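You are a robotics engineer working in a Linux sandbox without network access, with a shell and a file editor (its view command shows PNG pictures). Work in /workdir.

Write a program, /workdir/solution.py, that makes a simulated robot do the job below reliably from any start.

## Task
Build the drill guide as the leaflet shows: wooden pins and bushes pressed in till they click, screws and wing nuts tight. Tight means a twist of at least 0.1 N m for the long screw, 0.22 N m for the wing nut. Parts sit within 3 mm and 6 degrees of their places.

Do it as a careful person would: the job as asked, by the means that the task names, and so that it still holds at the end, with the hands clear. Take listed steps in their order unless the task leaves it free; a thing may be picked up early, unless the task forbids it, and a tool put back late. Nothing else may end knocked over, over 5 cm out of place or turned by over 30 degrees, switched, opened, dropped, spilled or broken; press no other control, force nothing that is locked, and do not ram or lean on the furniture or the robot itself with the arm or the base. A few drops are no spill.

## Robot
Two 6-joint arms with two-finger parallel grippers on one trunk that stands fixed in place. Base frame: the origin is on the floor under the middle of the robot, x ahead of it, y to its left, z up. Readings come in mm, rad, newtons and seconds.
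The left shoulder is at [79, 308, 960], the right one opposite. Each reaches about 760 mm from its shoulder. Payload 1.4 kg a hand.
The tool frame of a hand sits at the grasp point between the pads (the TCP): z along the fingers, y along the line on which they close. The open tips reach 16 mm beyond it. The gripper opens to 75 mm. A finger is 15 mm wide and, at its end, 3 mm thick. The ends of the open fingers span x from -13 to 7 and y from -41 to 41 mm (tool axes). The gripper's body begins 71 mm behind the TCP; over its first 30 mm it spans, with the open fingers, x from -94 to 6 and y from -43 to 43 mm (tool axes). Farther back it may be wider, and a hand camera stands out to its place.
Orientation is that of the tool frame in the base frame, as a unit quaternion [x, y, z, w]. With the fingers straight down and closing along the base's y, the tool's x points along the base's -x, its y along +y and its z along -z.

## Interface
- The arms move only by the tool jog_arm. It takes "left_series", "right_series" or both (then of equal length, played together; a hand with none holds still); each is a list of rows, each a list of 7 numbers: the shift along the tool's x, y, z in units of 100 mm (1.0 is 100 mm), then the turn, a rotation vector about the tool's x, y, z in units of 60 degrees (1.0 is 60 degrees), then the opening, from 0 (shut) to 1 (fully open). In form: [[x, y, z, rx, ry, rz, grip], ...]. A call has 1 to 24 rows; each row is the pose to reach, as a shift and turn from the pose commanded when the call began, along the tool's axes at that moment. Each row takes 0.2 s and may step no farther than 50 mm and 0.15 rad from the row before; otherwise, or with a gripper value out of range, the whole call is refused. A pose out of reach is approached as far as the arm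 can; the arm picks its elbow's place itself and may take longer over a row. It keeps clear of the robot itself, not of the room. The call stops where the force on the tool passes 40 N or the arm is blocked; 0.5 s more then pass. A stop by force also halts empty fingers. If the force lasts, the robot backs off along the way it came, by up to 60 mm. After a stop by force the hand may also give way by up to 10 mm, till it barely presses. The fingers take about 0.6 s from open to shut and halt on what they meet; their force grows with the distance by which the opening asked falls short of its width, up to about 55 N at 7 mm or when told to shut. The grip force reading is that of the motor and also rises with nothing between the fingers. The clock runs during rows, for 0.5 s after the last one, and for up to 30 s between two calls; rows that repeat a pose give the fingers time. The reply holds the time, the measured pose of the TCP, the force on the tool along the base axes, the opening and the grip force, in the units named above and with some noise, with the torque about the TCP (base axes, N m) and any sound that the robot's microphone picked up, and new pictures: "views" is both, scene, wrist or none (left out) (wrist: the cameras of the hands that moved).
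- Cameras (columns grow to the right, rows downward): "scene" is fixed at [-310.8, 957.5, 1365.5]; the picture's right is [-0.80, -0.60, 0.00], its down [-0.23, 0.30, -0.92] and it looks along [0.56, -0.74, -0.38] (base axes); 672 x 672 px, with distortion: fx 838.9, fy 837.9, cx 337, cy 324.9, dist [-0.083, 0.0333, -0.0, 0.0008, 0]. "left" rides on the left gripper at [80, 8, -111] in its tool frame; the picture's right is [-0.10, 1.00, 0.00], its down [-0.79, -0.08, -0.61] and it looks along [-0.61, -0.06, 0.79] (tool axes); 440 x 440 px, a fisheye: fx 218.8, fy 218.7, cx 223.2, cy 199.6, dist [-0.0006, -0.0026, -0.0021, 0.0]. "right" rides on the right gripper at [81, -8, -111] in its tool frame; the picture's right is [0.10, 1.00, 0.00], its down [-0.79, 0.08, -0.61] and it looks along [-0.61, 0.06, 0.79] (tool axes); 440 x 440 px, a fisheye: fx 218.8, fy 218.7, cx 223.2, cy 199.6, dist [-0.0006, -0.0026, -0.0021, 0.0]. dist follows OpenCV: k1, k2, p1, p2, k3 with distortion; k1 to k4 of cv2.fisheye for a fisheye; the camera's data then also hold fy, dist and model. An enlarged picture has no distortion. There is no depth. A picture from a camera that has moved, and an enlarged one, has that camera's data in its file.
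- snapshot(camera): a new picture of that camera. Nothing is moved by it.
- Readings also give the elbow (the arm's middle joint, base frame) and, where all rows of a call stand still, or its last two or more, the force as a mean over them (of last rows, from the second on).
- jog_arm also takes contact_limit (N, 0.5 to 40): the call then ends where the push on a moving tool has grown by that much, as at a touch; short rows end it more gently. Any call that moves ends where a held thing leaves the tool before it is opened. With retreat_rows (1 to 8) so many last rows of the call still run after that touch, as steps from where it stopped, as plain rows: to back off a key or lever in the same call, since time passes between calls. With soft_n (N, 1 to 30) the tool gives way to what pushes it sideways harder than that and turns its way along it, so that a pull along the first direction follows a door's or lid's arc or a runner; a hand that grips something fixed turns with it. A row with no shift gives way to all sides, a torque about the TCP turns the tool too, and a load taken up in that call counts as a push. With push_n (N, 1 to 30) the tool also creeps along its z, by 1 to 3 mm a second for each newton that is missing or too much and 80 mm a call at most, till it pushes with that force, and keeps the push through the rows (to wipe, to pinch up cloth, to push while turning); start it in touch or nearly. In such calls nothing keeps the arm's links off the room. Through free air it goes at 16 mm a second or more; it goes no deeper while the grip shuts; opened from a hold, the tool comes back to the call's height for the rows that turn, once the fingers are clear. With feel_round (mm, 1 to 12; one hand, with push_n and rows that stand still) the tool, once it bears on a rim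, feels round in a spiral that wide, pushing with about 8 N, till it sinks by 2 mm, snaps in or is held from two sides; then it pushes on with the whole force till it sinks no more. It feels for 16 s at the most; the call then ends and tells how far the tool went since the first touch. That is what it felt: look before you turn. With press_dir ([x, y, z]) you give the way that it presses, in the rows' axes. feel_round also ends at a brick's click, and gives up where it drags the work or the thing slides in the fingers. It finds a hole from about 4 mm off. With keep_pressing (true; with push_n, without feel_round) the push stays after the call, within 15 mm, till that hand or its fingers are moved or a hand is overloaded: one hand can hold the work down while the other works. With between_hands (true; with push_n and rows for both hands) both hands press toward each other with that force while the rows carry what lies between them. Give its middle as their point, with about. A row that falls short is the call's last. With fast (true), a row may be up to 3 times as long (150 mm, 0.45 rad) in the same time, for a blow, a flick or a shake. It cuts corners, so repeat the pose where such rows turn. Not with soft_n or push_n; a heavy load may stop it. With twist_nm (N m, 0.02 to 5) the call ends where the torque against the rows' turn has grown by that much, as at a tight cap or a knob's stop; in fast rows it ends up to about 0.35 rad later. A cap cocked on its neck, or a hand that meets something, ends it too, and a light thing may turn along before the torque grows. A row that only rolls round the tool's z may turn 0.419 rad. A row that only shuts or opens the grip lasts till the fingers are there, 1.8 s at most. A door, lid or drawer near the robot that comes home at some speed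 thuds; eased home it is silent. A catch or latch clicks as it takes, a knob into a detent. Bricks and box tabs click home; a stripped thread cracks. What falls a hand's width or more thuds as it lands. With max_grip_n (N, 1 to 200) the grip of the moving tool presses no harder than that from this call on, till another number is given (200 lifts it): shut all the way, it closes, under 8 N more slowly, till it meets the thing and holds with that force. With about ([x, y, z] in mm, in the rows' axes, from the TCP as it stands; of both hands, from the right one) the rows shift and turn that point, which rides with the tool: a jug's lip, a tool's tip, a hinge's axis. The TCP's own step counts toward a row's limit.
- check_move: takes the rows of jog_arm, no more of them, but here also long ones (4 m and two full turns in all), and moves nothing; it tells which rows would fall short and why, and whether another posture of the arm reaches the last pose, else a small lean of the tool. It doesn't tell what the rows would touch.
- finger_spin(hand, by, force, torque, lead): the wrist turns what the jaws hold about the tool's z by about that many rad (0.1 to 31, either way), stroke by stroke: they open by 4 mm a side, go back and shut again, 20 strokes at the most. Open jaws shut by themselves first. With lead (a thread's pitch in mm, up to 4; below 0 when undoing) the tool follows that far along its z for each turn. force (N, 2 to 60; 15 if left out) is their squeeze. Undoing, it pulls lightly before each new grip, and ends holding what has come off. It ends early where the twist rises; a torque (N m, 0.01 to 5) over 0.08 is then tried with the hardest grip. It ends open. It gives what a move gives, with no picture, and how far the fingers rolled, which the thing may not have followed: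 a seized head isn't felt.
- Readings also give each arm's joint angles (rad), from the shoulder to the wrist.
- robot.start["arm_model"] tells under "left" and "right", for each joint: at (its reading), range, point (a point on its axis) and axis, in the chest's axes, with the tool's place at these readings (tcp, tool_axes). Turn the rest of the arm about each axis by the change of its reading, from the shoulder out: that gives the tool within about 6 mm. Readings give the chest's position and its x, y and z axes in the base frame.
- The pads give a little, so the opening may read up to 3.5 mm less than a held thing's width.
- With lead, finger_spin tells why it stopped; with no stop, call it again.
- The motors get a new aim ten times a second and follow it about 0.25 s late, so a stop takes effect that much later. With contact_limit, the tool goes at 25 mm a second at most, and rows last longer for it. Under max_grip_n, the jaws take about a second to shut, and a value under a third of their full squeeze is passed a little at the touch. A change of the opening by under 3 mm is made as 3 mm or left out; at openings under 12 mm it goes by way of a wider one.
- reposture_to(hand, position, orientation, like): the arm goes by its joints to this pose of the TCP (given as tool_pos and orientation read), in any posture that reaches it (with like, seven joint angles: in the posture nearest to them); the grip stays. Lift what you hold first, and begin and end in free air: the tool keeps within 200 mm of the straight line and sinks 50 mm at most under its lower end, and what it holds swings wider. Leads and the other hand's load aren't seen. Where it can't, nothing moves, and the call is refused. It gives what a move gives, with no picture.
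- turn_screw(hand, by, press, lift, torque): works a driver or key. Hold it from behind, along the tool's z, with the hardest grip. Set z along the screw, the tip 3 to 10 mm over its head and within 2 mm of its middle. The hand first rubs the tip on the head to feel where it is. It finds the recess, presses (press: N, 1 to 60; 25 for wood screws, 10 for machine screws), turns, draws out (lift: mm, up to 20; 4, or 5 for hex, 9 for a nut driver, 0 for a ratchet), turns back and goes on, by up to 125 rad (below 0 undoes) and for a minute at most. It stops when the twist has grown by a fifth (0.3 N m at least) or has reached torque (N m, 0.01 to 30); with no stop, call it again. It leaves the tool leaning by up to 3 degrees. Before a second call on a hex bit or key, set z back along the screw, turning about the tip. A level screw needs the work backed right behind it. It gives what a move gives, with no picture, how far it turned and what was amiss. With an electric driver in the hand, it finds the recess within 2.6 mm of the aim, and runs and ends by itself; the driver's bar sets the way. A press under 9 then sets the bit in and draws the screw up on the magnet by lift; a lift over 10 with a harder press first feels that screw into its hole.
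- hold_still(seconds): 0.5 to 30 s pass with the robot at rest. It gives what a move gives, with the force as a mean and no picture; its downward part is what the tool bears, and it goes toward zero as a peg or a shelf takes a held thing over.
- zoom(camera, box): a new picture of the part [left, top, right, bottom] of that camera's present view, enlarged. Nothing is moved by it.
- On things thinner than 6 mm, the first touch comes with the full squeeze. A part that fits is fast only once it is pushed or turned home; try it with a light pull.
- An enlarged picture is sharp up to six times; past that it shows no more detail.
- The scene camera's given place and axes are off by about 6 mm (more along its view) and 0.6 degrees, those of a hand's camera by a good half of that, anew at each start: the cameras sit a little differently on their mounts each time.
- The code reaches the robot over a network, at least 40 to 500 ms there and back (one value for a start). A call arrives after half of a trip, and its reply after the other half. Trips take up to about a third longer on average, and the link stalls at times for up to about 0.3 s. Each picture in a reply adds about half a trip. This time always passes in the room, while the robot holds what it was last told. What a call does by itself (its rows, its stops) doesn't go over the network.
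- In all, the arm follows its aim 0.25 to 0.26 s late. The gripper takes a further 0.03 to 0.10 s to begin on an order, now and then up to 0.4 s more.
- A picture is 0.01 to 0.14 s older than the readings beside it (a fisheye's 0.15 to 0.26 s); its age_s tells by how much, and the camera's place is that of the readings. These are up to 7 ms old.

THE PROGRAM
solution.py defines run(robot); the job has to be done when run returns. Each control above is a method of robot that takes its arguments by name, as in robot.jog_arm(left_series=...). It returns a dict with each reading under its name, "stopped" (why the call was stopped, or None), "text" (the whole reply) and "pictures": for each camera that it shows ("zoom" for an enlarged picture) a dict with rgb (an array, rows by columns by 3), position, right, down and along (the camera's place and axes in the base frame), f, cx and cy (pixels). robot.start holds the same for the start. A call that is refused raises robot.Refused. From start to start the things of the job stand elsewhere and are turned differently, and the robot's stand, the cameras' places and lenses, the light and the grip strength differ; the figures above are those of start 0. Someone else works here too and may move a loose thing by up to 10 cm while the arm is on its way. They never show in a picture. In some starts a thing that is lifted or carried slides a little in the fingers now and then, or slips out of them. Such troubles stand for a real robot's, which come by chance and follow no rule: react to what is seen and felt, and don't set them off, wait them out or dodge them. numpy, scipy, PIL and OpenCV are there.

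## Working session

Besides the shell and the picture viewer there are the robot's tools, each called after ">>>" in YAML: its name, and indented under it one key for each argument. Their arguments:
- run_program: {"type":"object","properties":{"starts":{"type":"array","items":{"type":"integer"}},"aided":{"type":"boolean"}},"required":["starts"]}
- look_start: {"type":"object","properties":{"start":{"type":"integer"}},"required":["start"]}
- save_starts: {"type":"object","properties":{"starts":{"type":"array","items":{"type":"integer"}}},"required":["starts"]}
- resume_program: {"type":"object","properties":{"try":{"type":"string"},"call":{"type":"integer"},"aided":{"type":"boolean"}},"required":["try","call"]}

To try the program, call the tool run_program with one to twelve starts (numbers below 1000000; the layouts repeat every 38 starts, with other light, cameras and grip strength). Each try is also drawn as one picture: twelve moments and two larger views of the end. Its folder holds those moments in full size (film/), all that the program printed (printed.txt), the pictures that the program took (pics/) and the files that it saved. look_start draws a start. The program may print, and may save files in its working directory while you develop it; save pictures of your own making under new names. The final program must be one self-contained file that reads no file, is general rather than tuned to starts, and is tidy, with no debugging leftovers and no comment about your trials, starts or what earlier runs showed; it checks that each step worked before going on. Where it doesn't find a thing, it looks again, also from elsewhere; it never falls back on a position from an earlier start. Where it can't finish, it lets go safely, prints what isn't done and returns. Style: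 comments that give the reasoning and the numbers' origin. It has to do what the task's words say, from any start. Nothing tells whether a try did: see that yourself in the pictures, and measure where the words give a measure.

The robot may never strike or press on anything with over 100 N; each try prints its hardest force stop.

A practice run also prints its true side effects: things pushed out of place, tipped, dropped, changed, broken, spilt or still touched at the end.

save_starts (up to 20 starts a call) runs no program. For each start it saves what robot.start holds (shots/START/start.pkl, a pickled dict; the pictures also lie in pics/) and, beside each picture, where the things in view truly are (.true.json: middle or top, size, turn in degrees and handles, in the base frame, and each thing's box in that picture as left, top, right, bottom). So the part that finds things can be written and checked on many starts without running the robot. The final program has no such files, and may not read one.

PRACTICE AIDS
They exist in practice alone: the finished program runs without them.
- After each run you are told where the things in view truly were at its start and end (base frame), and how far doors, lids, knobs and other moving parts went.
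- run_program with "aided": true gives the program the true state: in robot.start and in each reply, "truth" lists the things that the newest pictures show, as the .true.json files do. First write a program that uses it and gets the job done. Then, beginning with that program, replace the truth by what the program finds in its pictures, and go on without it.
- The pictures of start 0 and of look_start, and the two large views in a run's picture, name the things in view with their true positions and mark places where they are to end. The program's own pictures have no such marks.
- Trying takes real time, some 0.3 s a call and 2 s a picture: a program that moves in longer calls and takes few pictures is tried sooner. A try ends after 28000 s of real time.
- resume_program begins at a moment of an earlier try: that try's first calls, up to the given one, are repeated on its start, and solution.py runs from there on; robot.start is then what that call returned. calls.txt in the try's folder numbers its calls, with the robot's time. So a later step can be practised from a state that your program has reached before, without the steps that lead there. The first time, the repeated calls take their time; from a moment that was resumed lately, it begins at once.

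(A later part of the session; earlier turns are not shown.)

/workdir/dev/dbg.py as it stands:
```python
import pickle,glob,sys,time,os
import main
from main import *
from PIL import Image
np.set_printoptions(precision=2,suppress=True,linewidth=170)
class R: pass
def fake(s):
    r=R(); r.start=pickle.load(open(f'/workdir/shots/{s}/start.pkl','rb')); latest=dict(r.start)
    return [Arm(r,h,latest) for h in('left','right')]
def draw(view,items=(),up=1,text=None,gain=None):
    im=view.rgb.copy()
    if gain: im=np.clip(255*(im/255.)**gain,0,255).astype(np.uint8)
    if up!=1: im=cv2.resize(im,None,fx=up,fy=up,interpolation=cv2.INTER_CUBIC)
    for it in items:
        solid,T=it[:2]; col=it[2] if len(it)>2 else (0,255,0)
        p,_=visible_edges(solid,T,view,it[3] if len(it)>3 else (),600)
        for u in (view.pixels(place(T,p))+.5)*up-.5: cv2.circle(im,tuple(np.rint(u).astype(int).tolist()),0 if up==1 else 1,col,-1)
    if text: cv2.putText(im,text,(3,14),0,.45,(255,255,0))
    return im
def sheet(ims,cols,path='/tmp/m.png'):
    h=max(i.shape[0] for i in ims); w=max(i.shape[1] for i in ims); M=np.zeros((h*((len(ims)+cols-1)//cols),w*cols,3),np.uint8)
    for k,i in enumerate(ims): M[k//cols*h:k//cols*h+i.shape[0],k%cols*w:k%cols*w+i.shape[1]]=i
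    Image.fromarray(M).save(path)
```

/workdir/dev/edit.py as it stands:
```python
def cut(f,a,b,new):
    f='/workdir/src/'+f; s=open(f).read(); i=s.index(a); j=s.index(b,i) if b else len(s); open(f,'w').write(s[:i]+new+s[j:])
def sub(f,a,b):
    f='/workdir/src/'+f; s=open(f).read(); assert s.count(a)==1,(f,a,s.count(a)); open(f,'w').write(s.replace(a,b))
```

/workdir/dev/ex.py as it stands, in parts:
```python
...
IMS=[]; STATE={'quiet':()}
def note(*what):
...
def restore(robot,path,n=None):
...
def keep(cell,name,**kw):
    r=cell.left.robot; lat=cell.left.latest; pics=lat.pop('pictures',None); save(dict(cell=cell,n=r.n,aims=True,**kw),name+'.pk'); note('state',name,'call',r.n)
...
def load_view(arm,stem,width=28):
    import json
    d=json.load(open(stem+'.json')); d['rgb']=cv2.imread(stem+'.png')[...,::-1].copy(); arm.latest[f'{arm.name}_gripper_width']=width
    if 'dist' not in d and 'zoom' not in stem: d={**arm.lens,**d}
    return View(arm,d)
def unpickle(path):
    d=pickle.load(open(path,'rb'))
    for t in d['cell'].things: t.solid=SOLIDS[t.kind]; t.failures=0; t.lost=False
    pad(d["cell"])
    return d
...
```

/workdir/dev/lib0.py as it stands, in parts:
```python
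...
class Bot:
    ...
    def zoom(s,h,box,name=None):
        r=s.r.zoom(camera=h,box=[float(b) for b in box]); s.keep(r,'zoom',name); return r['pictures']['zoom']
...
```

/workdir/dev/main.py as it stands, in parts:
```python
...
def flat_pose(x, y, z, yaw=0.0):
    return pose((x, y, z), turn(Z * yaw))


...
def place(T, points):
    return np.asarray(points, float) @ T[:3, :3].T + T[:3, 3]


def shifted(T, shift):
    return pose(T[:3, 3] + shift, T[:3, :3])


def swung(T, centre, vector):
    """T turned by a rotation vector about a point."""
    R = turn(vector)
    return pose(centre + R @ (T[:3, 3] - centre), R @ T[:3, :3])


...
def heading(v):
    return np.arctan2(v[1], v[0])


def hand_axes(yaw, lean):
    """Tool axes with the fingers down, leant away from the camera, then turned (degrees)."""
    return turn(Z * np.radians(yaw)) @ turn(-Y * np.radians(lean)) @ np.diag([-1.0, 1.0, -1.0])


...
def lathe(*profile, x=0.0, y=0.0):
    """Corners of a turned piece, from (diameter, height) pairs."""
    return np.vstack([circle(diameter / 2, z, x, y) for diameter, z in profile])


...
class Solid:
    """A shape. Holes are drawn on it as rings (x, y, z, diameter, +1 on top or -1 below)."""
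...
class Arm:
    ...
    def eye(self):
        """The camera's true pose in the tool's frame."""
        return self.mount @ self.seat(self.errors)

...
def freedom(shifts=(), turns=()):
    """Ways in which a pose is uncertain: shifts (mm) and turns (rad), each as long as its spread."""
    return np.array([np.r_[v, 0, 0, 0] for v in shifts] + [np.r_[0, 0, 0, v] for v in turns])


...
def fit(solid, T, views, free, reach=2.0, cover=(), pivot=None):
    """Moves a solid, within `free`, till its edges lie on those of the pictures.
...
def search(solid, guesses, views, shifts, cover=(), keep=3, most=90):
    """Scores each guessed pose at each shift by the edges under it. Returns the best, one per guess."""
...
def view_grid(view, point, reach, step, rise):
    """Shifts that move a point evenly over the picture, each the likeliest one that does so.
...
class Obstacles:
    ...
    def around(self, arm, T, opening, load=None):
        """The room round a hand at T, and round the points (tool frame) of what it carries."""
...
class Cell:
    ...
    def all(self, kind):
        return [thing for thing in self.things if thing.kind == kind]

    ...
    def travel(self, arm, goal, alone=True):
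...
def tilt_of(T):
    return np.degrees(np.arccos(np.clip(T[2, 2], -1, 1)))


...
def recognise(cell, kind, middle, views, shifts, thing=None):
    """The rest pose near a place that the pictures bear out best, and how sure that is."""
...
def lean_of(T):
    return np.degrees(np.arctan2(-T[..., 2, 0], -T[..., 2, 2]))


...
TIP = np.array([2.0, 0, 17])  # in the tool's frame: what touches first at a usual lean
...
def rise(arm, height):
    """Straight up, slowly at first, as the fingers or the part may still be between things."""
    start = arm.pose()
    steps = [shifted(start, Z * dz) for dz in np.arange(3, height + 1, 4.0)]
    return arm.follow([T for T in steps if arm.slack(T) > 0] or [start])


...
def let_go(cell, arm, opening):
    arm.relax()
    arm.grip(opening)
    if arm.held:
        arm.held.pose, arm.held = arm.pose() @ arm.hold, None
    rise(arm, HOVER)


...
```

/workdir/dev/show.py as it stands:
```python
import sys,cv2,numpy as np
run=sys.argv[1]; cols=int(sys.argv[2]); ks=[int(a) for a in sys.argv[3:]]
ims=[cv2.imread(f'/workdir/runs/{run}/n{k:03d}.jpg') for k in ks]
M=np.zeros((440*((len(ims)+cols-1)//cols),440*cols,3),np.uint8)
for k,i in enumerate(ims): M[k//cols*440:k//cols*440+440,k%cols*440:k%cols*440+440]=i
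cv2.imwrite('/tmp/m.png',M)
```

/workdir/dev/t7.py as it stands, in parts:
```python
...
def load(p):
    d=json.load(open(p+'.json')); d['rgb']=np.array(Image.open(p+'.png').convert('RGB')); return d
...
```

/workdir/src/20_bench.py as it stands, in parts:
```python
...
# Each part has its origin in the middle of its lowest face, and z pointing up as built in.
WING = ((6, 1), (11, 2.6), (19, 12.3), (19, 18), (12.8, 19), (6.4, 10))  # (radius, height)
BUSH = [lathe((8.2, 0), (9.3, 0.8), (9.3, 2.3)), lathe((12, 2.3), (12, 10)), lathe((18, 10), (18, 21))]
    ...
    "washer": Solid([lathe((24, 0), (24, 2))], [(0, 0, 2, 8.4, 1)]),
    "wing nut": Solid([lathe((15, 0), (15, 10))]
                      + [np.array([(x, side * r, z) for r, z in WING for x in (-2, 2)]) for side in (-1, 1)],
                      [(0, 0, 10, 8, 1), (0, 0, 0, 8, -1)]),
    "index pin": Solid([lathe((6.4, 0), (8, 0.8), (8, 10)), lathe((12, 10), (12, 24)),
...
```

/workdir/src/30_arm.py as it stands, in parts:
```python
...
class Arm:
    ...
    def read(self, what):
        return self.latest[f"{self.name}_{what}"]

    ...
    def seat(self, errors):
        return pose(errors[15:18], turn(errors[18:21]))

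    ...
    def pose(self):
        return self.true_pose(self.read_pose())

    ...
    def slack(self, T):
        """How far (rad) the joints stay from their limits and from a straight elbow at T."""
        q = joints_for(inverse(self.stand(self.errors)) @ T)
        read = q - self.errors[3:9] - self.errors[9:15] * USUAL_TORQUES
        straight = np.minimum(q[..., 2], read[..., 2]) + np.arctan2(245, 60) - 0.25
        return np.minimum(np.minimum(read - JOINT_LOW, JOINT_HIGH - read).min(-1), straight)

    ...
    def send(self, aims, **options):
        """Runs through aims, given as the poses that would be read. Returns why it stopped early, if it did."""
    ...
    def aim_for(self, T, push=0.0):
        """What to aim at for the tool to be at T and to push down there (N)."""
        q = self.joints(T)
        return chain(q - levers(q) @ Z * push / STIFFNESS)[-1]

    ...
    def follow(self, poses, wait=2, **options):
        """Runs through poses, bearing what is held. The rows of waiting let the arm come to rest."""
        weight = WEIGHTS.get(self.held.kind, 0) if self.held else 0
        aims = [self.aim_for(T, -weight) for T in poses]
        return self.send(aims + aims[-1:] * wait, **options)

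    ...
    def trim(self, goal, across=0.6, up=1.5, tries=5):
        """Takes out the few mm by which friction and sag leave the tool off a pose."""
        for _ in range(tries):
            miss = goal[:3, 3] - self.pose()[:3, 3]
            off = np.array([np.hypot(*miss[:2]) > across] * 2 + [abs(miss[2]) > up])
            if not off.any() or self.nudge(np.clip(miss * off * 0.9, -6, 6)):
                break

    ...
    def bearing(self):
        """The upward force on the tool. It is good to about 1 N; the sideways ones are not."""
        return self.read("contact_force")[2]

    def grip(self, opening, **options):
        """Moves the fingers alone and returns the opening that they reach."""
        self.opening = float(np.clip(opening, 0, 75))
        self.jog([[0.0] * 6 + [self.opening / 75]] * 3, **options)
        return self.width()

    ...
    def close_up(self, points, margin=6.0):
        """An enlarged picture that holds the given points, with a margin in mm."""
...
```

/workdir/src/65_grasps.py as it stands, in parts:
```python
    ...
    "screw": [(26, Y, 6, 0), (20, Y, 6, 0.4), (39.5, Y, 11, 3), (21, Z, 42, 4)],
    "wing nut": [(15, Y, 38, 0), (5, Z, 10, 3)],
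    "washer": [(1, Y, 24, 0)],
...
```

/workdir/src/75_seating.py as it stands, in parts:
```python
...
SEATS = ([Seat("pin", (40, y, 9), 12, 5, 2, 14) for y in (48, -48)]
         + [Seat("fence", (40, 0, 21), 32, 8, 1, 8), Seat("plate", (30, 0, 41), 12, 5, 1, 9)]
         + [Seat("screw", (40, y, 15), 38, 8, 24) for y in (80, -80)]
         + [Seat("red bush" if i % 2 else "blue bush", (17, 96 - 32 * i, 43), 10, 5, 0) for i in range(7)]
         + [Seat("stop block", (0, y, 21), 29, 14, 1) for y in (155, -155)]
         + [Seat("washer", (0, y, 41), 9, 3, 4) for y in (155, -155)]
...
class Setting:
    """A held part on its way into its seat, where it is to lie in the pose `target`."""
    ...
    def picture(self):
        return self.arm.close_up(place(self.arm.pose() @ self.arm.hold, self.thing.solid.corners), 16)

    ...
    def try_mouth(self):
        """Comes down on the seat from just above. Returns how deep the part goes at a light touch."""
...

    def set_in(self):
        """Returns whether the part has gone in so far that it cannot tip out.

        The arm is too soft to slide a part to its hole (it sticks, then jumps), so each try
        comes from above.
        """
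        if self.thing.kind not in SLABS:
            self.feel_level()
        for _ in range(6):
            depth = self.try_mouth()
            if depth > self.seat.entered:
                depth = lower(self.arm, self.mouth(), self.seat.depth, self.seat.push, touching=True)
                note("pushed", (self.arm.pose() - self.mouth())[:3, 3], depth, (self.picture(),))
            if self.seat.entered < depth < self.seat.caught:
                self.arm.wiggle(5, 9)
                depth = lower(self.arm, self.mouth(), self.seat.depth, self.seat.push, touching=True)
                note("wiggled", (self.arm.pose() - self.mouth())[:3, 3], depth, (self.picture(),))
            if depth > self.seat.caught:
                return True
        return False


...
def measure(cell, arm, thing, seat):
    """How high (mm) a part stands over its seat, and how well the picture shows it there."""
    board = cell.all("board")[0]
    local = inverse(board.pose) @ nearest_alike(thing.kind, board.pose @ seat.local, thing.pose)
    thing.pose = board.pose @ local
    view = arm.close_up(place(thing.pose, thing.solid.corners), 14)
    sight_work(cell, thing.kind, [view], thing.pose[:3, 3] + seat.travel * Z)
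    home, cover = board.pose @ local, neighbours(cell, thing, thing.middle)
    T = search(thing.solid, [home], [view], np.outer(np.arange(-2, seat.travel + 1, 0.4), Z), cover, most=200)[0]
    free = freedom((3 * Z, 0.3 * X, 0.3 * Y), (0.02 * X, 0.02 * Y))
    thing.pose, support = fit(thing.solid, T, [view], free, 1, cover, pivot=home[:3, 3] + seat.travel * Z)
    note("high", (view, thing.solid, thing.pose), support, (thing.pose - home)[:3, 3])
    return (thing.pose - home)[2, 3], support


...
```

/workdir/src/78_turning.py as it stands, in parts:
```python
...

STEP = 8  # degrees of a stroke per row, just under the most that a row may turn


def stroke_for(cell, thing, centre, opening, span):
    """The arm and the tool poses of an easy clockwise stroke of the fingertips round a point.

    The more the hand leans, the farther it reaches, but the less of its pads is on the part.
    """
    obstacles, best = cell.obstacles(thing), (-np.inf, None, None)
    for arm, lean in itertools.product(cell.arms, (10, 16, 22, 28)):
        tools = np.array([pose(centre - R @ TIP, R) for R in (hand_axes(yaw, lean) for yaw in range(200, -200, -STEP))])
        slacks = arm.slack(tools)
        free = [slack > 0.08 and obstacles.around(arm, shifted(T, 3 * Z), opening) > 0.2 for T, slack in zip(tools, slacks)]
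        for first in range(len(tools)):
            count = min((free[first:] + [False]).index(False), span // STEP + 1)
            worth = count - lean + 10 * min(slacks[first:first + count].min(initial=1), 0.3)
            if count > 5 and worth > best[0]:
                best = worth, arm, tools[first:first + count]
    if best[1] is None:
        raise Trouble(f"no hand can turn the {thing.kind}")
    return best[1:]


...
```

View /tmp/m.png

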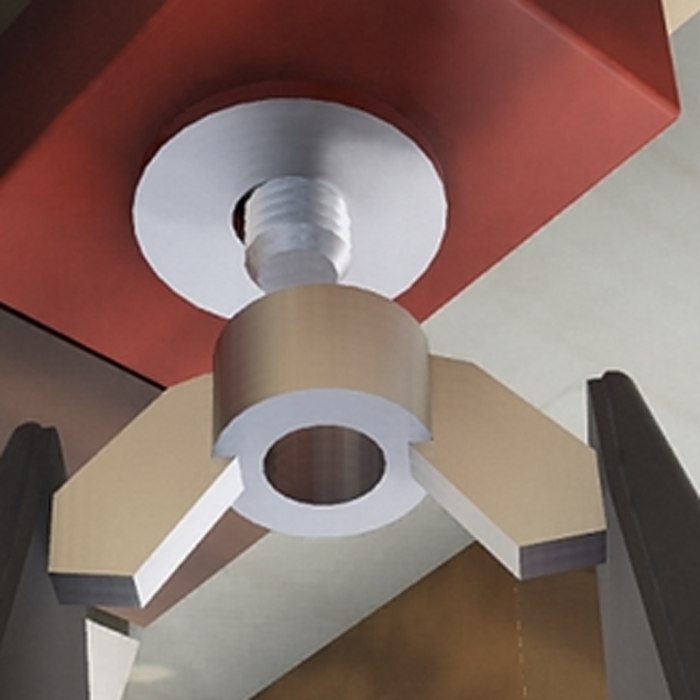

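```bash
cd /workdir && cat > dev/t23.py <<'EOF'
import sys; sys.path.insert(0,'/workdir/dev')
from ex import *
import glob,os
os.chdir('/tmp')
cell=unpickle('/workdir/runs/064_start1/f17a.pk')['cell']; cell.left.held=None
t=[t for t in cell.all('wing nut')][0]
def zooms(run):
    fs=sorted(glob.glob(f'/workdir/runs/{run}/pics/*zoom.json'),key=lambda f:int(os.path.basename(f).split('_')[0])); hs=[l.split()[2] for l in open(f'/workdir/runs/{run}/log.txt') if ' zoom ' in l]
    return list(zip(fs[-len(hs):],hs))
cases=[]
for run,k,mid in (('064_start1',0,(444,-49,751)),('064_start1',1,(444,-49,751)),('063_start1',2,(459,-274,750)),('063_start1',5,(459,-274,750)),('063_start1',0,(584,-383,750))):
    f,h=zooms(run)[k]; v=load_view(cell.left if h=='l' else cell.right,f[:-5],48); t.pose=pose(np.array(mid)-t.solid.middle)
    T,s=recognise(cell,t.kind,t.middle,[v],view_grid(v,t.middle,9,.8,.55),t); cases.append([v,T]); print(s,tilt_of(T))
def model(p):
    W=[(6,p[0]),(p[1],p[2]),(p[3],p[4]),(p[3],p[5]),(p[6],p[7]),(6.4,p[8])]
    return Solid([lathe((p[9],0),(p[9],p[10]))]+[np.array([(x,side*r,z) for r,z in W for x in (-p[11],p[11])]) for side in (-1,1)],[(0,0,p[10],p[12],1),(0,0,0,p[12],-1)],.8)
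free=freedom(3*np.eye(3),.03*np.eye(3))
def score(p,upd=False):
    m=model(p); out=[]
    for c in cases:
        T,s=fit(m,c[1],[c[0]],free,.8); out.append(s)
        if upd: c[1]=T
    return np.mean(out)
p=np.array([1.9,11,3.5,19,13.2,18.9,12.8,19.9,10.9,15,10,2,8.2]); best=score(p,True); print(best)
for step in (.5,.25):
  for i in range(len(p)):
    if i==9: continue
    for d in (step,-step):
        while True:
            q=p.copy(); q[i]+=d*(.4 if i==11 else 1); s=score(q)
            if s>best+.001: p,best=q,s
            else: break
  best=score(p,True); print(np.round(p,2).tolist(),best)
for v,T in cases: note('x',(v,model(p),T))
sheet(IMS,3)
EOF
OMP_NUM_THREADS=1 timeout 550 python dev/t23.py
```

```text
0.5243855557589455 0.0
0.5431888390900177 0.0
0.676376806653405 90.11167742969306
0.6093856472219944 89.84152788117697
0.5826592065136962 90.26507055381882
0.7036318785197059
[1.4, 11.0, 3.5, 19.0, 13.2, 18.9, 12.3, 19.9, 10.9, 15.0, 10.0, 1.8, 8.2] 0.7545630567009718
[1.65, 11.0, 3.5, 18.25, 13.2, 18.9, 12.05, 19.9, 10.9, 15.0, 10.0, 1.8, 8.2] 0.7839796155689205
[] x #0
[] x #1
[] x #2
[] x #3
[] x #4
```

View /tmp/m.png

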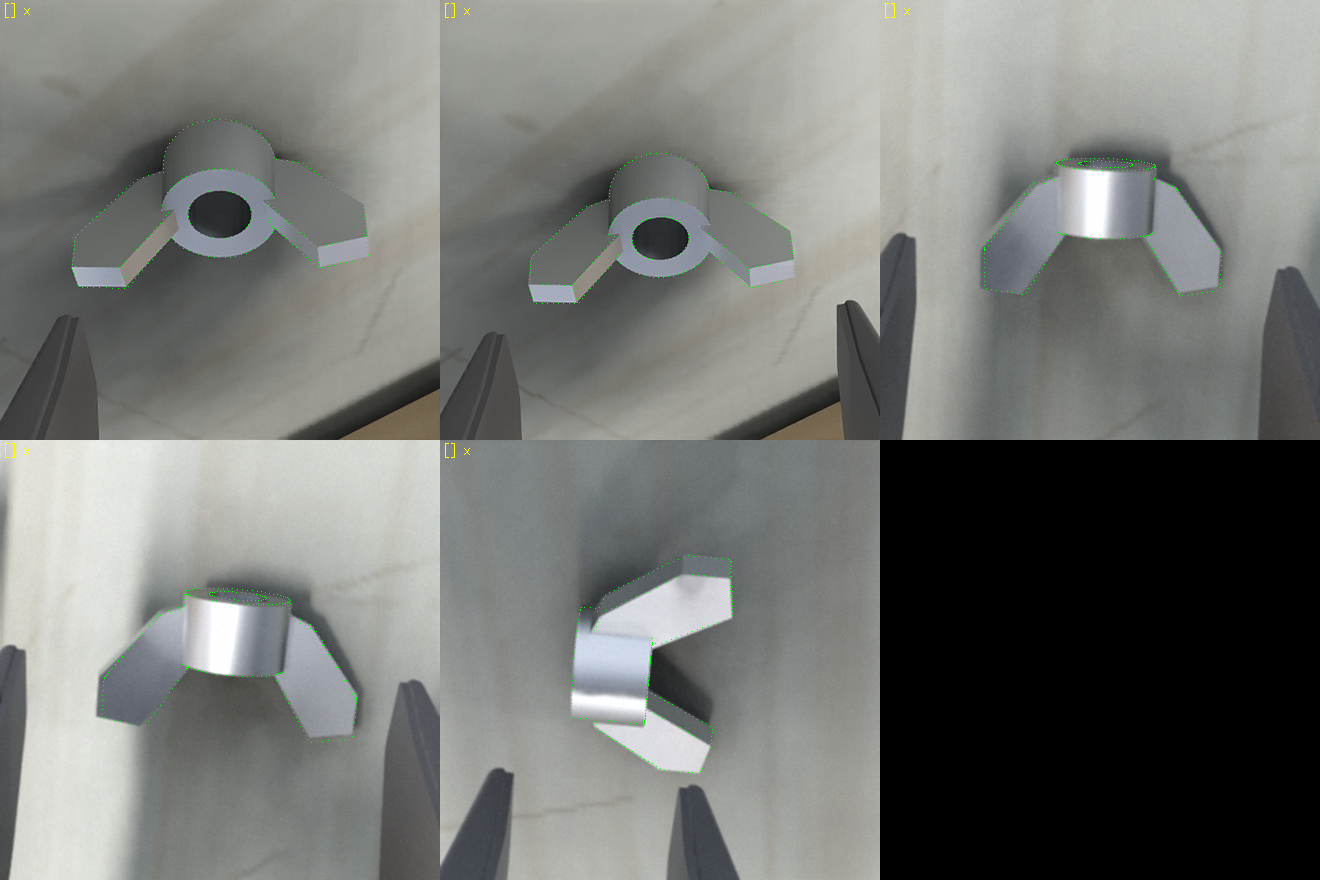

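```bash
cd /workdir && python - <<'EOF'
import json,glob
seen={}
for f in glob.glob('shots/*/pics/*.true.json'):
    for t in json.load(open(f))['things']:
        seen.setdefault(t['name'],[]).append(t)
for n in seen: print(n,seen[n][0].get('size'),sorted({round(t['centre'][2],1) for t in seen[n] if 'centre' in t})[:8])
EOF
```

```text
guide fence [360.0, 30.0, 20.0] [752.0]
bush plate [228.0, 50.0, 12.0] [748.0]
stop block [36.0, 49.0, 20.0] [752.0]
wide washer [24.0, 24.0, 2.0] [753.0]
index pin [20.0, 20.0, 41.0] [750.0, 759.0, 762.0]
blue drill bush [18.0, 18.0, 21.0] [738.0, 740.0, 741.0, 752.0, 753.0]
red drill bush [18.0, 18.0, 21.0] [740.0, 741.0, 750.0, 752.0]
locating pin [10.0, 10.0, 44.0] [764.0]
long screw [11.0, 11.0, 42.0] [741.0, 744.0, 746.0]
```

```bash
cd /workdir && python - <<'EOF'
s=open('dev/t23.py').read()
s=s[:s.index('p=np.array([1.9')]+'''
p=np.array([1.65, 11.0, 3.5, 18.25, 13.2, 18.9, 12.05, 19.9, 10.9, 15.0, 10.0, 1.8, 8.2]); score(p,True); score(p,True); score(p,True)
m=model(p)
for v,T in cases:
    low=place(T,m.corners)[:,2].min(); print('scale %.3f'%((v.eye[2]-742)/(v.eye[2]-low)), tilt_of(T))
'''
open('dev/t24.py','w').write(s)
EOF
OMP_NUM_THREADS=1 python dev/t24.py | tail -5
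```

```text
scale 1.061 1.9324168209751562
scale 1.064 1.9567771444077475
scale 1.039 89.47635542591195
scale 1.030 89.69910301148003
scale 0.995 89.55174370218216
```

```bash
cd /workdir && cat > /tmp/e.py <<'EOF'
import sys; sys.path.insert(0,'/workdir/dev')
from edit import *
sub('20_bench.py','((6, 1), (11, 2.6), (19, 12.3), (19, 18), (12.8, 19), (6.4, 10))','((6.3, 1.7), (11.5, 3.7), (19.2, 13.9), (19.2, 19.8), (12.7, 20.9), (6.7, 11.4))')
sub('20_bench.py','Solid([lathe((15, 0), (15, 10))]','Solid([lathe((15.8, 0), (15.8, 10.5))]')
sub('20_bench.py','for x in (-2, 2)]','for x in (-1.9, 1.9)]')
sub('20_bench.py','[(0, 0, 10, 8, 1), (0, 0, 0, 8, -1)]','[(0, 0, 10.5, 8.6, 1), (0, 0, 0, 8.6, -1)]')
sub('65_grasps.py','[(15, Y, 38, 0), (5, Z, 10, 3)]','[(16.5, Y, 38.4, 0), (5.25, Z, 10.5, 3)]')
sub('75_seating.py','''    def set_in(self):''','''    def catch_thread(self):
        """Turns a nut on the stud's end under a light push, then tries it with a light pull."""
        arm, start, obstacles = self.arm, self.arm.pose(), self.cell.obstacles()
        stroke = [swung(start, (start @ arm.hold)[:3, 3], -Z * np.radians(STEP * i)) for i in range(24)]
        stroke[1:] = itertools.takewhile(lambda T: arm.slack(T) > 0.05 and obstacles.around(arm, T, 40) > 0, stroke[1:])
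        arm.send([arm.aim_for(T, push=3) for T in stroke], twist_nm=0.4)
        end = arm.pose()
        arm.follow([shifted(end, height * Z) for height in (3, 6, 9)])  # 9 mm pull with about 3 N
        note("caught", len(stroke), (end - start)[:3, 3], (arm.pose() - end)[:3, 3], arm.bearing() - arm.free, (self.picture(),))
        if arm.pose()[2, 3] < end[2, 3] + 4:
            arm.follow([end])
            return True
        arm.follow([shifted(T, 9 * Z) for T in stroke[::-1]])
        return False

    def set_in(self):''')
sub('75_seating.py','''            depth = self.try_mouth()
''','''            depth = self.try_mouth()
            if self.thing.kind == "wing nut":
                if self.catch_thread():
                    return True
                continue
''')
sub('78_turning.py','STEP = 8  # degrees of a stroke per row, just under the most that a row may turn','STEP = 7.5  # degrees of a stroke per row: half a turn is one call')
sub('78_turning.py','def stroke_for(cell, thing, centre, opening, span):','def stroke_for(cell, thing, centre, opening, span, tip=TIP):')
sub('78_turning.py','''        tools = np.array([pose(centre - R @ TIP, R) for R in (hand_axes(yaw, lean) for yaw in range(200, -200, -STEP))])''','''        tools = np.array([pose(centre - R @ tip, R) for R in (hand_axes(yaw, lean) for yaw in np.arange(200, -200, -STEP))])''')
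sub('78_turning.py','span // STEP + 1','round(span / STEP) + 1')
open('/workdir/src/78_turning.py','a').write('''
def tighten_nut(cell, thing, seat):
    """Turns a wing nut down, by the tips of its wings, till strokes meet 0.3 N m from their start.

    Where the arm cannot make half a turn, it makes quarters and takes every other by the hub.
    """
    board, tip = cell.all("board")[0], np.array([-1.0, 0, 17])
    centre = place(board.pose @ seat.local, 9 * Z)  # there the pads meet the wings all the way down
    arm, tools = stroke_for(cell, thing, centre, 48, 180, tip)
    span, first = 180 if len(tools) > 180 / STEP else 90, shifted(tools[0], -centre)

    def tool(angle, height=0.0):
        axis = place(board.pose @ seat.local, (9 + height) * Z)
        return swung(shifted(first, axis), axis, -Z * np.radians(angle))

    def sweep(start, end, height):
        return [tool(angle, height) for angle in np.linspace(start, end, int(np.ceil(abs(end - start) / STEP)) + 2)[1:]]

    arm.opening = 50
    cell.travel(arm, tool(0, 22))
    stops = 0
    for _ in range(int(9 * 360 / span)):
        height, support = measure(cell, arm, thing, seat)
        ahead = np.degrees(heading(first[:3, 1]) - heading(thing.pose[:3, 1])) + 12
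        start, by_hub = ahead % span - 12, ahead % 180 >= span
        level = height - 5 * by_hub - min(height, 3) * (not by_hub)
        arm.follow(sweep(0, start, level + 3))
        arm.trim(tool(start, level), 1.2, 2.5, 2)
        width = arm.grip(0)
        stopped = arm.follow(sweep(start, span, level - 1), wait=0, twist_nm=0.3)
        reached = np.degrees(heading(first[:3, 1]) - heading(arm.pose()[:3, 1])) % 360
        note("stroke", height, support, start, by_hub, width, reached, (arm.pose() - tool(reached, level))[:3, 3], arm.bearing(), arm.read("ft_torque")[2], arm.width(), bool(stopped))
        thing.pose = swung(thing.pose, thing.pose[:3, 3], -Z * np.radians(reached - start))
        stops = stops + 1 if stopped else 0
        arm.grip(50)
        if stops == 2:
            break
        arm.follow(sweep(reached, 0, level + 4))
    rise(arm, 20)
    return stops == 2 and measure(cell, arm, thing, seat)[0] < 2

''')
sub('75_seating.py','''    T = search(thing.solid, [home], [view], np.outer(''','''    turns = np.radians(np.arange(-90, 90, 7.5) if thing.kind == "wing nut" else [0])
    T = search(thing.solid, [home @ flat_pose(0, 0, 0, turn) for turn in turns], [view], np.outer(''')
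sub('75_seating.py','''free = freedom((3 * Z, 0.3 * X, 0.3 * Y), (0.02 * X, 0.02 * Y))''','''free = freedom((3 * Z, 0.3 * X, 0.3 * Y), (0.02 * X, 0.02 * Y, 0.05 * Z))''')
EOF
python /tmp/e.py && sed -i 's/for turn in turns\], \[view\]/for yaw in turns], [view]/; s/home @ flat_pose(0, 0, 0, turn)/home @ flat_pose(0, 0, 0, yaw)/' src/75_seating.py && python build.py && cat > solution.py <<'EOF'
import sys; sys.path.insert(0,'/workdir/dev')
from ex import *
def run(robot):
    cell,r,d=restore(robot,'/workdir/runs/064_start1/f17a.pk')
    STATE['quiet']=('slide','push','state','pressed','lower','high')
    board=cell.all('board')[0]
    i=17; seat=SEATS[i]; arm=d['arm']; t=arm.held
    ok=Setting(cell,arm,seat,d['target']).set_in(); note('set',ok)
    if not ok: return
    let_go(cell,arm,arm.width()+12); t.seat=seat; keep(cell,f'f{i}b')
    note('tight',tighten_nut(cell,t,seat)); keep(cell,f'f{i}c')
EOF
grep "state f17a" runs/064_start1/log.txt
```

```text
  NOTE [1756] state f17a call 1756
```

>>> resume_program:
  try: "064_start1"
  call: 1756

```text
start 1: the program ran to its end; ended at 3267 s after 122 calls; force stops 0; side effects: none; picture: runs/065_start1/film.png
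truly, at the start (base frame, mm): guide fence middle [355.0, -112.0, 752.0], turned -90.0 degrees; bush plate middle [285.0, -112.0, 748.0], turned -90.0 degrees; stop block middle [263.0, -304.0, 752.0], turned 74.0 degrees; wide washer middle [375.0, -362.0, 753.0], turned -90.0 degrees; stop block middle [256.0, -367.0, 752.0], turned 109.0 degrees; wide washer middle [375.0, -422.0, 753.0], turned -90.0 degrees; index pin middle [286.0, 70.0, 762.0], turned 119.0 degrees; blue drill bush middle [235.0, 220.0, 752.0], turned -147.0 degrees; red drill bush middle [265.0, 158.0, 752.0], turned 107.0 degrees; blue drill bush middle [332.0, 207.0, 753.0], turned -84.0 degrees; red drill bush middle [465.0, 236.0, 752.0], turned 31.0 degrees; blue drill bush middle [237.0, 305.0, 752.0], turned 131.0 degrees; red drill bush middle [379.0, 158.0, 752.0], turned 106.0 degrees; blue drill bush middle [230.0, 162.0, 752.0], turned 78.0 degrees; locating pin middle [425.0, 288.0, 764.0], turned -90.0 degrees; long screw middle [260.0, 34.0, 746.0], turned -19.0 degrees
truly, at the end (base frame, mm): guide fence middle [508.0, -111.0, 773.0], turned -90.0 degrees; bush plate middle [498.0, -111.0, 789.0], turned -90.0 degrees; stop block middle [468.0, 43.0, 773.0], turned 90.0 degrees; wide washer middle [469.0, 44.0, 784.0], turned -90.0 degrees; stop block middle [468.0, -266.0, 773.0], turned -89.0 degrees; wide washer middle [468.0, -266.0, 784.0], turned 8.0 degrees; index pin middle [293.0, 92.0, 750.0], turned 150.0 degrees; blue drill bush middle [486.0, -144.0, 795.0], turned -85.0 degrees; red drill bush middle [486.0, -176.0, 795.0], turned 14.0 degrees; blue drill bush middle [486.0, -208.0, 795.0], turned -175.0 degrees; red drill bush middle [485.0, -112.0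, 795.0], turned -29.0 degrees; blue drill bush middle [484.0, -16.0, 795.0], turned 35.0 degrees; red drill bush middle [485.0, -48.0, 795.0], turned 14.0 degrees; blue drill bush middle [485.0, -80.0, 795.0], turned -102.0 degrees; locating pin middle [508.0, -159.0, 773.0], turned 6.0 degrees; long screw middle [508.0, -31.0, 778.0], turned 84.0 degrees
[1759] in hand wing nut 0.80 [-0.9 -1.   0.6] [-0.1  1.4 -0.4] #0
[1759] work wing nut 0.72 [0.5 2.3 0. ] -0.04 #1
[1765] felt -0.16 2.60
[1767] in hand wing nut 0.77 [ 0.1 -0.  -0. ] [ 0.2  0.2 -0.1] #2
[1767] work wing nut 0.51 [-1.1 -1.6  0. ] -0.30 #3
[1776] hop [-0.1 -0.2 -1.8] 0.76
[1779] caught 24 [ 0.7  1.9 -2.5] [0.4 0.4 1.2] -2.90 #4
[1780] set True
[1785] work wing nut 0.71 [0.5 0.9 0. ] -0.04 #5
[1789] stroke 5.69 0.80 10.88 False 38.00 179.65 [-0.5 -1.   0. ] -2.10 0.06 38.00 False
[1793] work wing nut 0.62 [-0.5  0.4  0. ] -0.04 #7
[1798] stroke 5.21 0.81 -0.70 False 38.00 179.66 [ 0.4 -0.5  0.8] 1.70 0.11 38.00 False
[1802] work wing nut 0.63 [0.1 0.2 0. ] -0.14 #9
[1808] stroke 4.54 0.79 -1.43 False 38.00 179.64 [ 0.8 -0.5 -0.6] -0.60 0.07 38.00 False
[1812] work wing nut 0.61 [-0.1 -0.2  0. ] -0.18 #11
[1818] stroke 3.94 0.78 -1.69 False 38.00 179.47 [ 0.5 -1.6  0.4] 2.20 0.09 38.00 False
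[1822] work wing nut 0.60 [0.4 0.7 0. ] -1.08 #13
[1828] stroke 2.79 0.76 -2.11 False 38.00 179.89 [-0.4 -3.9  0.4] 0.40 0.08 38.00 False
[1832] work wing nut 0.59 [0.5 0.6 0. ] -1.12 #15
[1837] stroke 2.19 0.76 -0.60 False 38.00 179.32 [ 0.1 -2.1 -1.5] -0.10 0.09 38.00 False
[1841] work wing nut 0.60 [ 0.1 -0.   0. ] -1.18 #17
[1847] stroke 1.51 0.75 -2.01 False 38.00 180.05 [-0.8 -3.8  0.2] 0.50 0.02 38.00 False
[1851] work wing nut 0.62 [-0.2  0.3  0. ] -1.28 #19
[1856] stroke 0.99 0.75 -1.88 False 38.00 179.58 [ 0.7 -1.1  0.2] -0.40 0.11 38.00 False
[1860] work wing nut 0.60 [ 0.1 -0.1  0. ] -1.32 #21
[1865] stroke 0.28 0.74 -1.14 False 38.00 161.77 [ 1.1 -1.3 -0.3] -0.10 0.06 37.60 True
[1869] work wing nut 0.62 [ 0.7 -0.7  0. ] -0.29 #23
[1875] stroke 0.18 0.75 148.60 False 38.00 179.59 [ 9.4  1.  10.9] -0.60 0.01 0.00 True
[1878] work wing nut 0.85 [-2.9 -2.9  0. ] -0.07 #25
[1878] tight True
```

```bash
cd /workdir && awk '/^1862/,/^1878/' runs/065_start1/log.txt | grep -v NOTE | sed 's/jog_arm//; s/"left joints[^}]*//; s/.stops so far.*//' | cut -c1-330; python dev/show.py 065_start1 3 4 24 26
```

```text
1862  l n=3 [-0.7, -0.1, 3.8, -0.0, -0.2, -0.1, 50.0] {} -> t=3232.8 p=[466.3, 40.1, 812.2] F=[0.9, -1.1, 0.4] T=[0.01, 0.05, 0.02] w=49.8/0.0 {}
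1863  l n=3 [0.0, 0.0, 0.0, 0.0, 0.0, 0.0, 0.0] {} -> t=3234.3 p=[467.6, 39.8, 811.9] F=[2.1, -0.9, -0.4] T=[-0.04, 0.27, 0.01] w=38.0/55.3 {}
1864  l n=24 [-6.5, -1.2, 1.7, 29.4, -0.7, 164.7, 0.0] {'twist_nm': 0.3} -> t=3241.0 p=[472.6, 46.2, 810.9] F=[8.7, -3.6, 1.4] T=[-0.05, 0.32, -0.2] w=37.6/53.7 {'stopped': 'stopped in row 24 (left hand): the torque grew by the amount asked; the commanded pose is now the measured one', }
1865 reposture_to l n=0  {'hand': 'left', 'position': [472.6, 46.2, 810.9], 'orientation': [0.748, 0.656, -0.072, 0.065], 'like': [0.572, 0.96, 0.0, 1.072, 1.025, 1.396, -1.122]} -> t=3241.8 p=[472.4, 46.2, 810.4] F=[-1.0, -0.3, -0.1] T=[0.0, -0.3, 0.06] w=37.6/52.8 {
1866  l n=3 [0.0, 0.0, 0.0, 0.0, 0.0, 0.0, 50.0] {} -> t=3243.2 p=[472.2, 46.1, 810.5] F=[-0.4, 0.5, 0.1] T=[0.01, -0.03, -0.03] w=50.5/0.0 {}
1867  l n=24 [-6.9, -4.7, -3.2, -28.6, 1.0, -159.3, 50.0] {} -> t=3248.7 p=[467.6, 39.4, 817.3] F=[4.1, -2.7, 1.0] T=[0.03, 0.07, -0.02] w=50.5/0.1 {}
1868  l n=1 [0.0, -0.0, 0.0, 0.0, 0.0, 0.0, 50.0] {} -> t=3249.5 p=[467.5, 39.5, 817.1] F=[0.7, -0.7, 0.3] T=[0.01, 0.03, -0.01] w=50.5/0.1 {}
1869 zoom l
1870  l n=23 [-7.3, -1.0, 2.4, 25.8, -0.7, 146.4, 50.0] {} -> t=3255.2 p=[471.9, 47.4, 814.5] F=[-3.7, 1.6, -1.2] T=[0.01, -0.01, 0.04] w=50.5/0.0 {}
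1871  l n=3 [0.6, 0.0, 3.3, 0.0, -0.0, 0.0, 50.0] {} -> t=3256.4 p=[472.6, 47.5, 814.3] F=[0.7, -0.3, 1.1] T=[0.01, 0.0, 0.02] w=50.5/0.1 {}
1872  l n=3 [0.4, -1.2, 3.2, 0.3, -0.0, -0.0, 50.0] {} -> t=3257.6 p=[471.1, 47.4, 810.2] F=[1.2, -1.0, 0.9] T=[0.0, 0.04, 0.04] w=50.5/0.1 {}
1873  l n=3 [0.0, 0.0, 0.0, 0.0, 0.0, 0.0, 0.0] {} -> t=3259.1 p=[470.8, 47.6, 809.9] F=[0.0, 0.3, -1.0] T=[-0.03, 0.49, 0.07] w=38.0/55.5 {}
1874  l n=6 [-1.2, 2.9, -2.4, 5.2, -0.0, 30.9, 0.0] {'twist_nm': 0.3} -> t=3262.1 p=[483.1, 46.4, 825.4] F=[1.0, 0.3, 3.0] T=[0.04, -0.01, -0.11] w=0.0/42.1 {'stopped': 'stopped in row 6 (left hand): the held thing left the tool; the commanded pose is now the measured one', }
1875 reposture_to l n=0  {'hand': 'left', 'position': [483.1, 46.4, 825.4], 'orientation': [0.844, 0.528, -0.062, 0.069], 'like': [0.571, 0.935, 0.0, 1.058, 1.073, 1.401, -1.447]} -> t=3262.9 p=[482.6, 47.3, 821.6] F=[3.1, -1.0, -0.6] T=[-0.01, 0.01, 0.01] w=0.0/41.9 {
1876  l n=3 [0.0, 0.0, 0.0, 0.0, 0.0, 0.0, 50.0] {} -> t=3264.5 p=[482.5, 47.2, 821.7] F=[1.1, -1.0, -0.6] T=[0.03, 0.0, 0.01] w=49.5/0.1 {}
1877  l n=7 [-3.3, 0.7, -18.8, 0.1, -0.1, -0.1, 50.0] {} -> t=3266.6 p=[482.8, 48.0, 839.2] F=[0.4, 0.5, -0.7] T=[0.02, -0.06, 0.03] w=49.5/0.0 {}
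1878 zoom l
```

View /tmp/m.png

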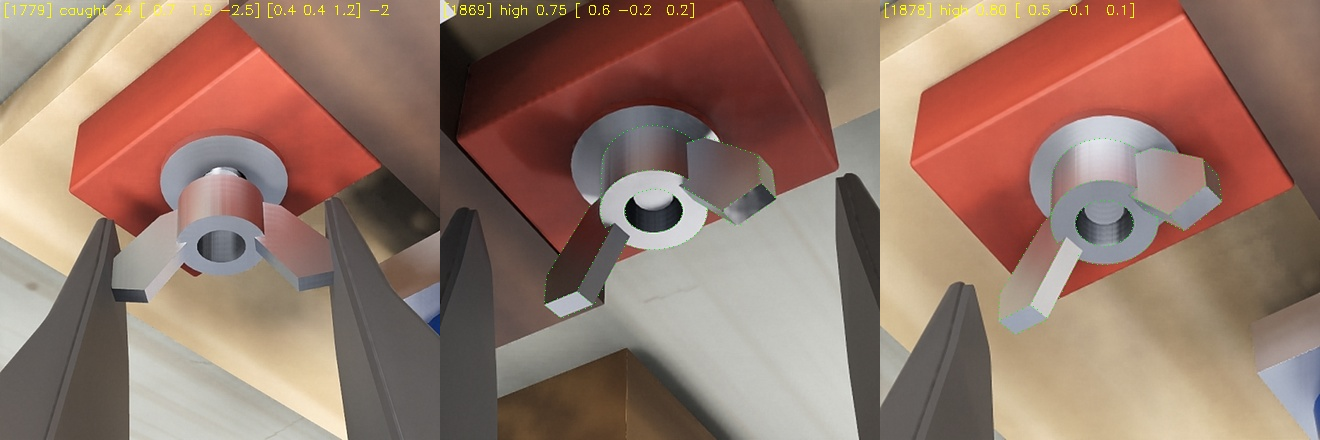

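```bash
cd /workdir && cat > solution.py <<'EOF'
import sys; sys.path.insert(0,'/workdir/dev')
from ex import *
def run(robot):
    cell,r,d=restore(robot,'/workdir/runs/065_start1/f17c.pk',1868)
    STATE['quiet']=('slide','push','state','pressed','lower','high','work')
    arm=cell.left; seat=SEATS[17]; thing=[t for t in cell.all('wing nut') if t.seat][0]
    board, tip = cell.all("board")[0], np.array([-1.0, 0, 17])
    centre = place(board.pose @ seat.local, 9 * Z)
    arm, tools = stroke_for(cell, thing, centre, 48, 180, tip); first=shifted(tools[0], -centre); print(lean_of(first))
    def tool(angle, height=0.0):
        axis = place(board.pose @ seat.local, (9 + height) * Z)
        return swung(shifted(first, axis), axis, -Z * np.radians(angle))
    def sweep(start, end, height):
        return [tool(angle, height) for angle in np.linspace(start, end, int(np.ceil(abs(end - start) / STEP)) + 2)[1:]]
    now=lambda: np.degrees(heading(first[:3, 1]) - heading(arm.pose()[:3, 1])) % 360
    for hub,most in ((0,.45),(1,.8)):
        measure(cell,arm,thing,seat); a=(np.degrees(heading(first[:3, 1]) - heading(thing.pose[:3, 1]))-90*hub)%180; level=-5*hub
        print('nut at',a+90*hub)
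        arm.follow(sweep(0,a,level+3)); arm.trim(tool(a,level),1.2,1.5,3); arm.grip(0); out=[]
        for k in range(22):
            arm.follow([tool(a+(k+1)*(1.5+1.5*hub),level)],wait=2); tz=arm.read('ft_torque')[2]; out.append('%.1f/%.2f/%.1f'%(now()-a,tz,arm.width()))
            if tz>most or arm.width()<36.5-25*hub: break
        print(hub,' '.join(out)); note('pic',(arm.close_up(place(thing.pose,thing.solid.corners),14),))
        b=now(); arm.follow([arm.pose()]); arm.grip(50); arm.follow(sweep(b,0,6))
    measure(cell,arm,thing,seat); print('nut at',np.degrees(heading(first[:3, 1]) - heading(thing.pose[:3, 1]))%180)
EOF
```

```text
(no output)
```

>>> resume_program:
  try: "065_start1"
  call: 1868

```text
start 1: the program ran to its end; ended at 3335 s after 60 calls; force stops 0; side effects: none; picture: runs/066_start1/film.png
truly, at the start (base frame, mm): guide fence middle [355.0, -112.0, 752.0], turned -90.0 degrees; bush plate middle [285.0, -112.0, 748.0], turned -90.0 degrees; stop block middle [263.0, -304.0, 752.0], turned 74.0 degrees; wide washer middle [375.0, -362.0, 753.0], turned -90.0 degrees; stop block middle [256.0, -367.0, 752.0], turned 109.0 degrees; wide washer middle [375.0, -422.0, 753.0], turned -90.0 degrees; index pin middle [286.0, 70.0, 762.0], turned 119.0 degrees; blue drill bush middle [235.0, 220.0, 752.0], turned -147.0 degrees; red drill bush middle [265.0, 158.0, 752.0], turned 107.0 degrees; blue drill bush middle [332.0, 207.0, 753.0], turned -84.0 degrees; red drill bush middle [465.0, 236.0, 752.0], turned 31.0 degrees; blue drill bush middle [237.0, 305.0, 752.0], turned 131.0 degrees; red drill bush middle [379.0, 158.0, 752.0], turned 106.0 degrees; blue drill bush middle [230.0, 162.0, 752.0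], turned 78.0 degrees; locating pin middle [425.0, 288.0, 764.0], turned -90.0 degrees; long screw middle [260.0, 34.0, 746.0], turned -19.0 degrees
truly, at the end (base frame, mm): guide fence middle [509.0, -112.0, 773.0], turned -90.0 degrees; bush plate middle [500.0, -112.0, 789.0], turned -90.0 degrees; stop block middle [471.0, 43.0, 773.0], turned 89.0 degrees; wide washer middle [471.0, 44.0, 784.0], turned -90.0 degrees; stop block middle [469.0, -266.0, 773.0], turned -90.0 degrees; wide washer middle [469.0, -266.0, 784.0], turned 8.0 degrees; index pin middle [293.0, 92.0, 750.0], turned 150.0 degrees; blue drill bush middle [487.0, -144.0, 795.0], turned -85.0 degrees; red drill bush middle [487.0, -176.0, 795.0], turned 14.0 degrees; blue drill bush middle [487.0, -208.0, 795.0], turned -175.0 degrees; red drill bush middle [487.0, -112.0, 795.0], turned -30.0 degrees; blue drill bush middle [487.0, -16.0, 795.0], turned 34.0 degrees; red drill bush middle [487.0, -48.0, 795.0], turned 13.0 degrees; blue drill bush middle [487.0, -80.0, 795.0], turned -103.0 degrees; wing nut middle [476.0, -490.0, 750.0], turned 9.0 degrees; wing nut middle [471.0, 44.0, 795.0], turned -127.0 degrees
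10.0
nut at 148.7436282705112
0 0.8/0.06/38.0 1.9/0.13/38.0 3.7/0.12/38.0 4.9/0.21/38.0 6.3/0.13/38.0 7.9/0.09/38.0 9.5/0.10/38.0 11.4/0.10/38.0 12.9/0.07/38.0 14.7/-0.02/37.3 16.5/0.01/37.0 18.1/-0.05/36.3
[1887] pic #2
nut at 256.25047653693605
1 2.3/0.05/14.9 5.5/0.06/14.9 8.4/0.05/14.9 11.4/0.07/14.9 14.2/0.03/14.9 17.4/0.01/14.9 20.4/0.04/14.9 23.6/0.02/14.9 26.4/-0.01/14.9 29.7/0.04/14.5 32.7/0.03/14.5 35.8/0.03/14.2 38.6/0.02/13.9 41.3/0.07/13.9 44.7/0.04/13.9 47.4/0.08/13.9 48.0/0.01/13.9 48.6/0.05/13.9 48.8/0.04/13.9 48.9/0.01/13.9 48.9/0.05/13.9 48.9/0.01/13.9
[1923] pic #5
nut at 102.32663884701826
```

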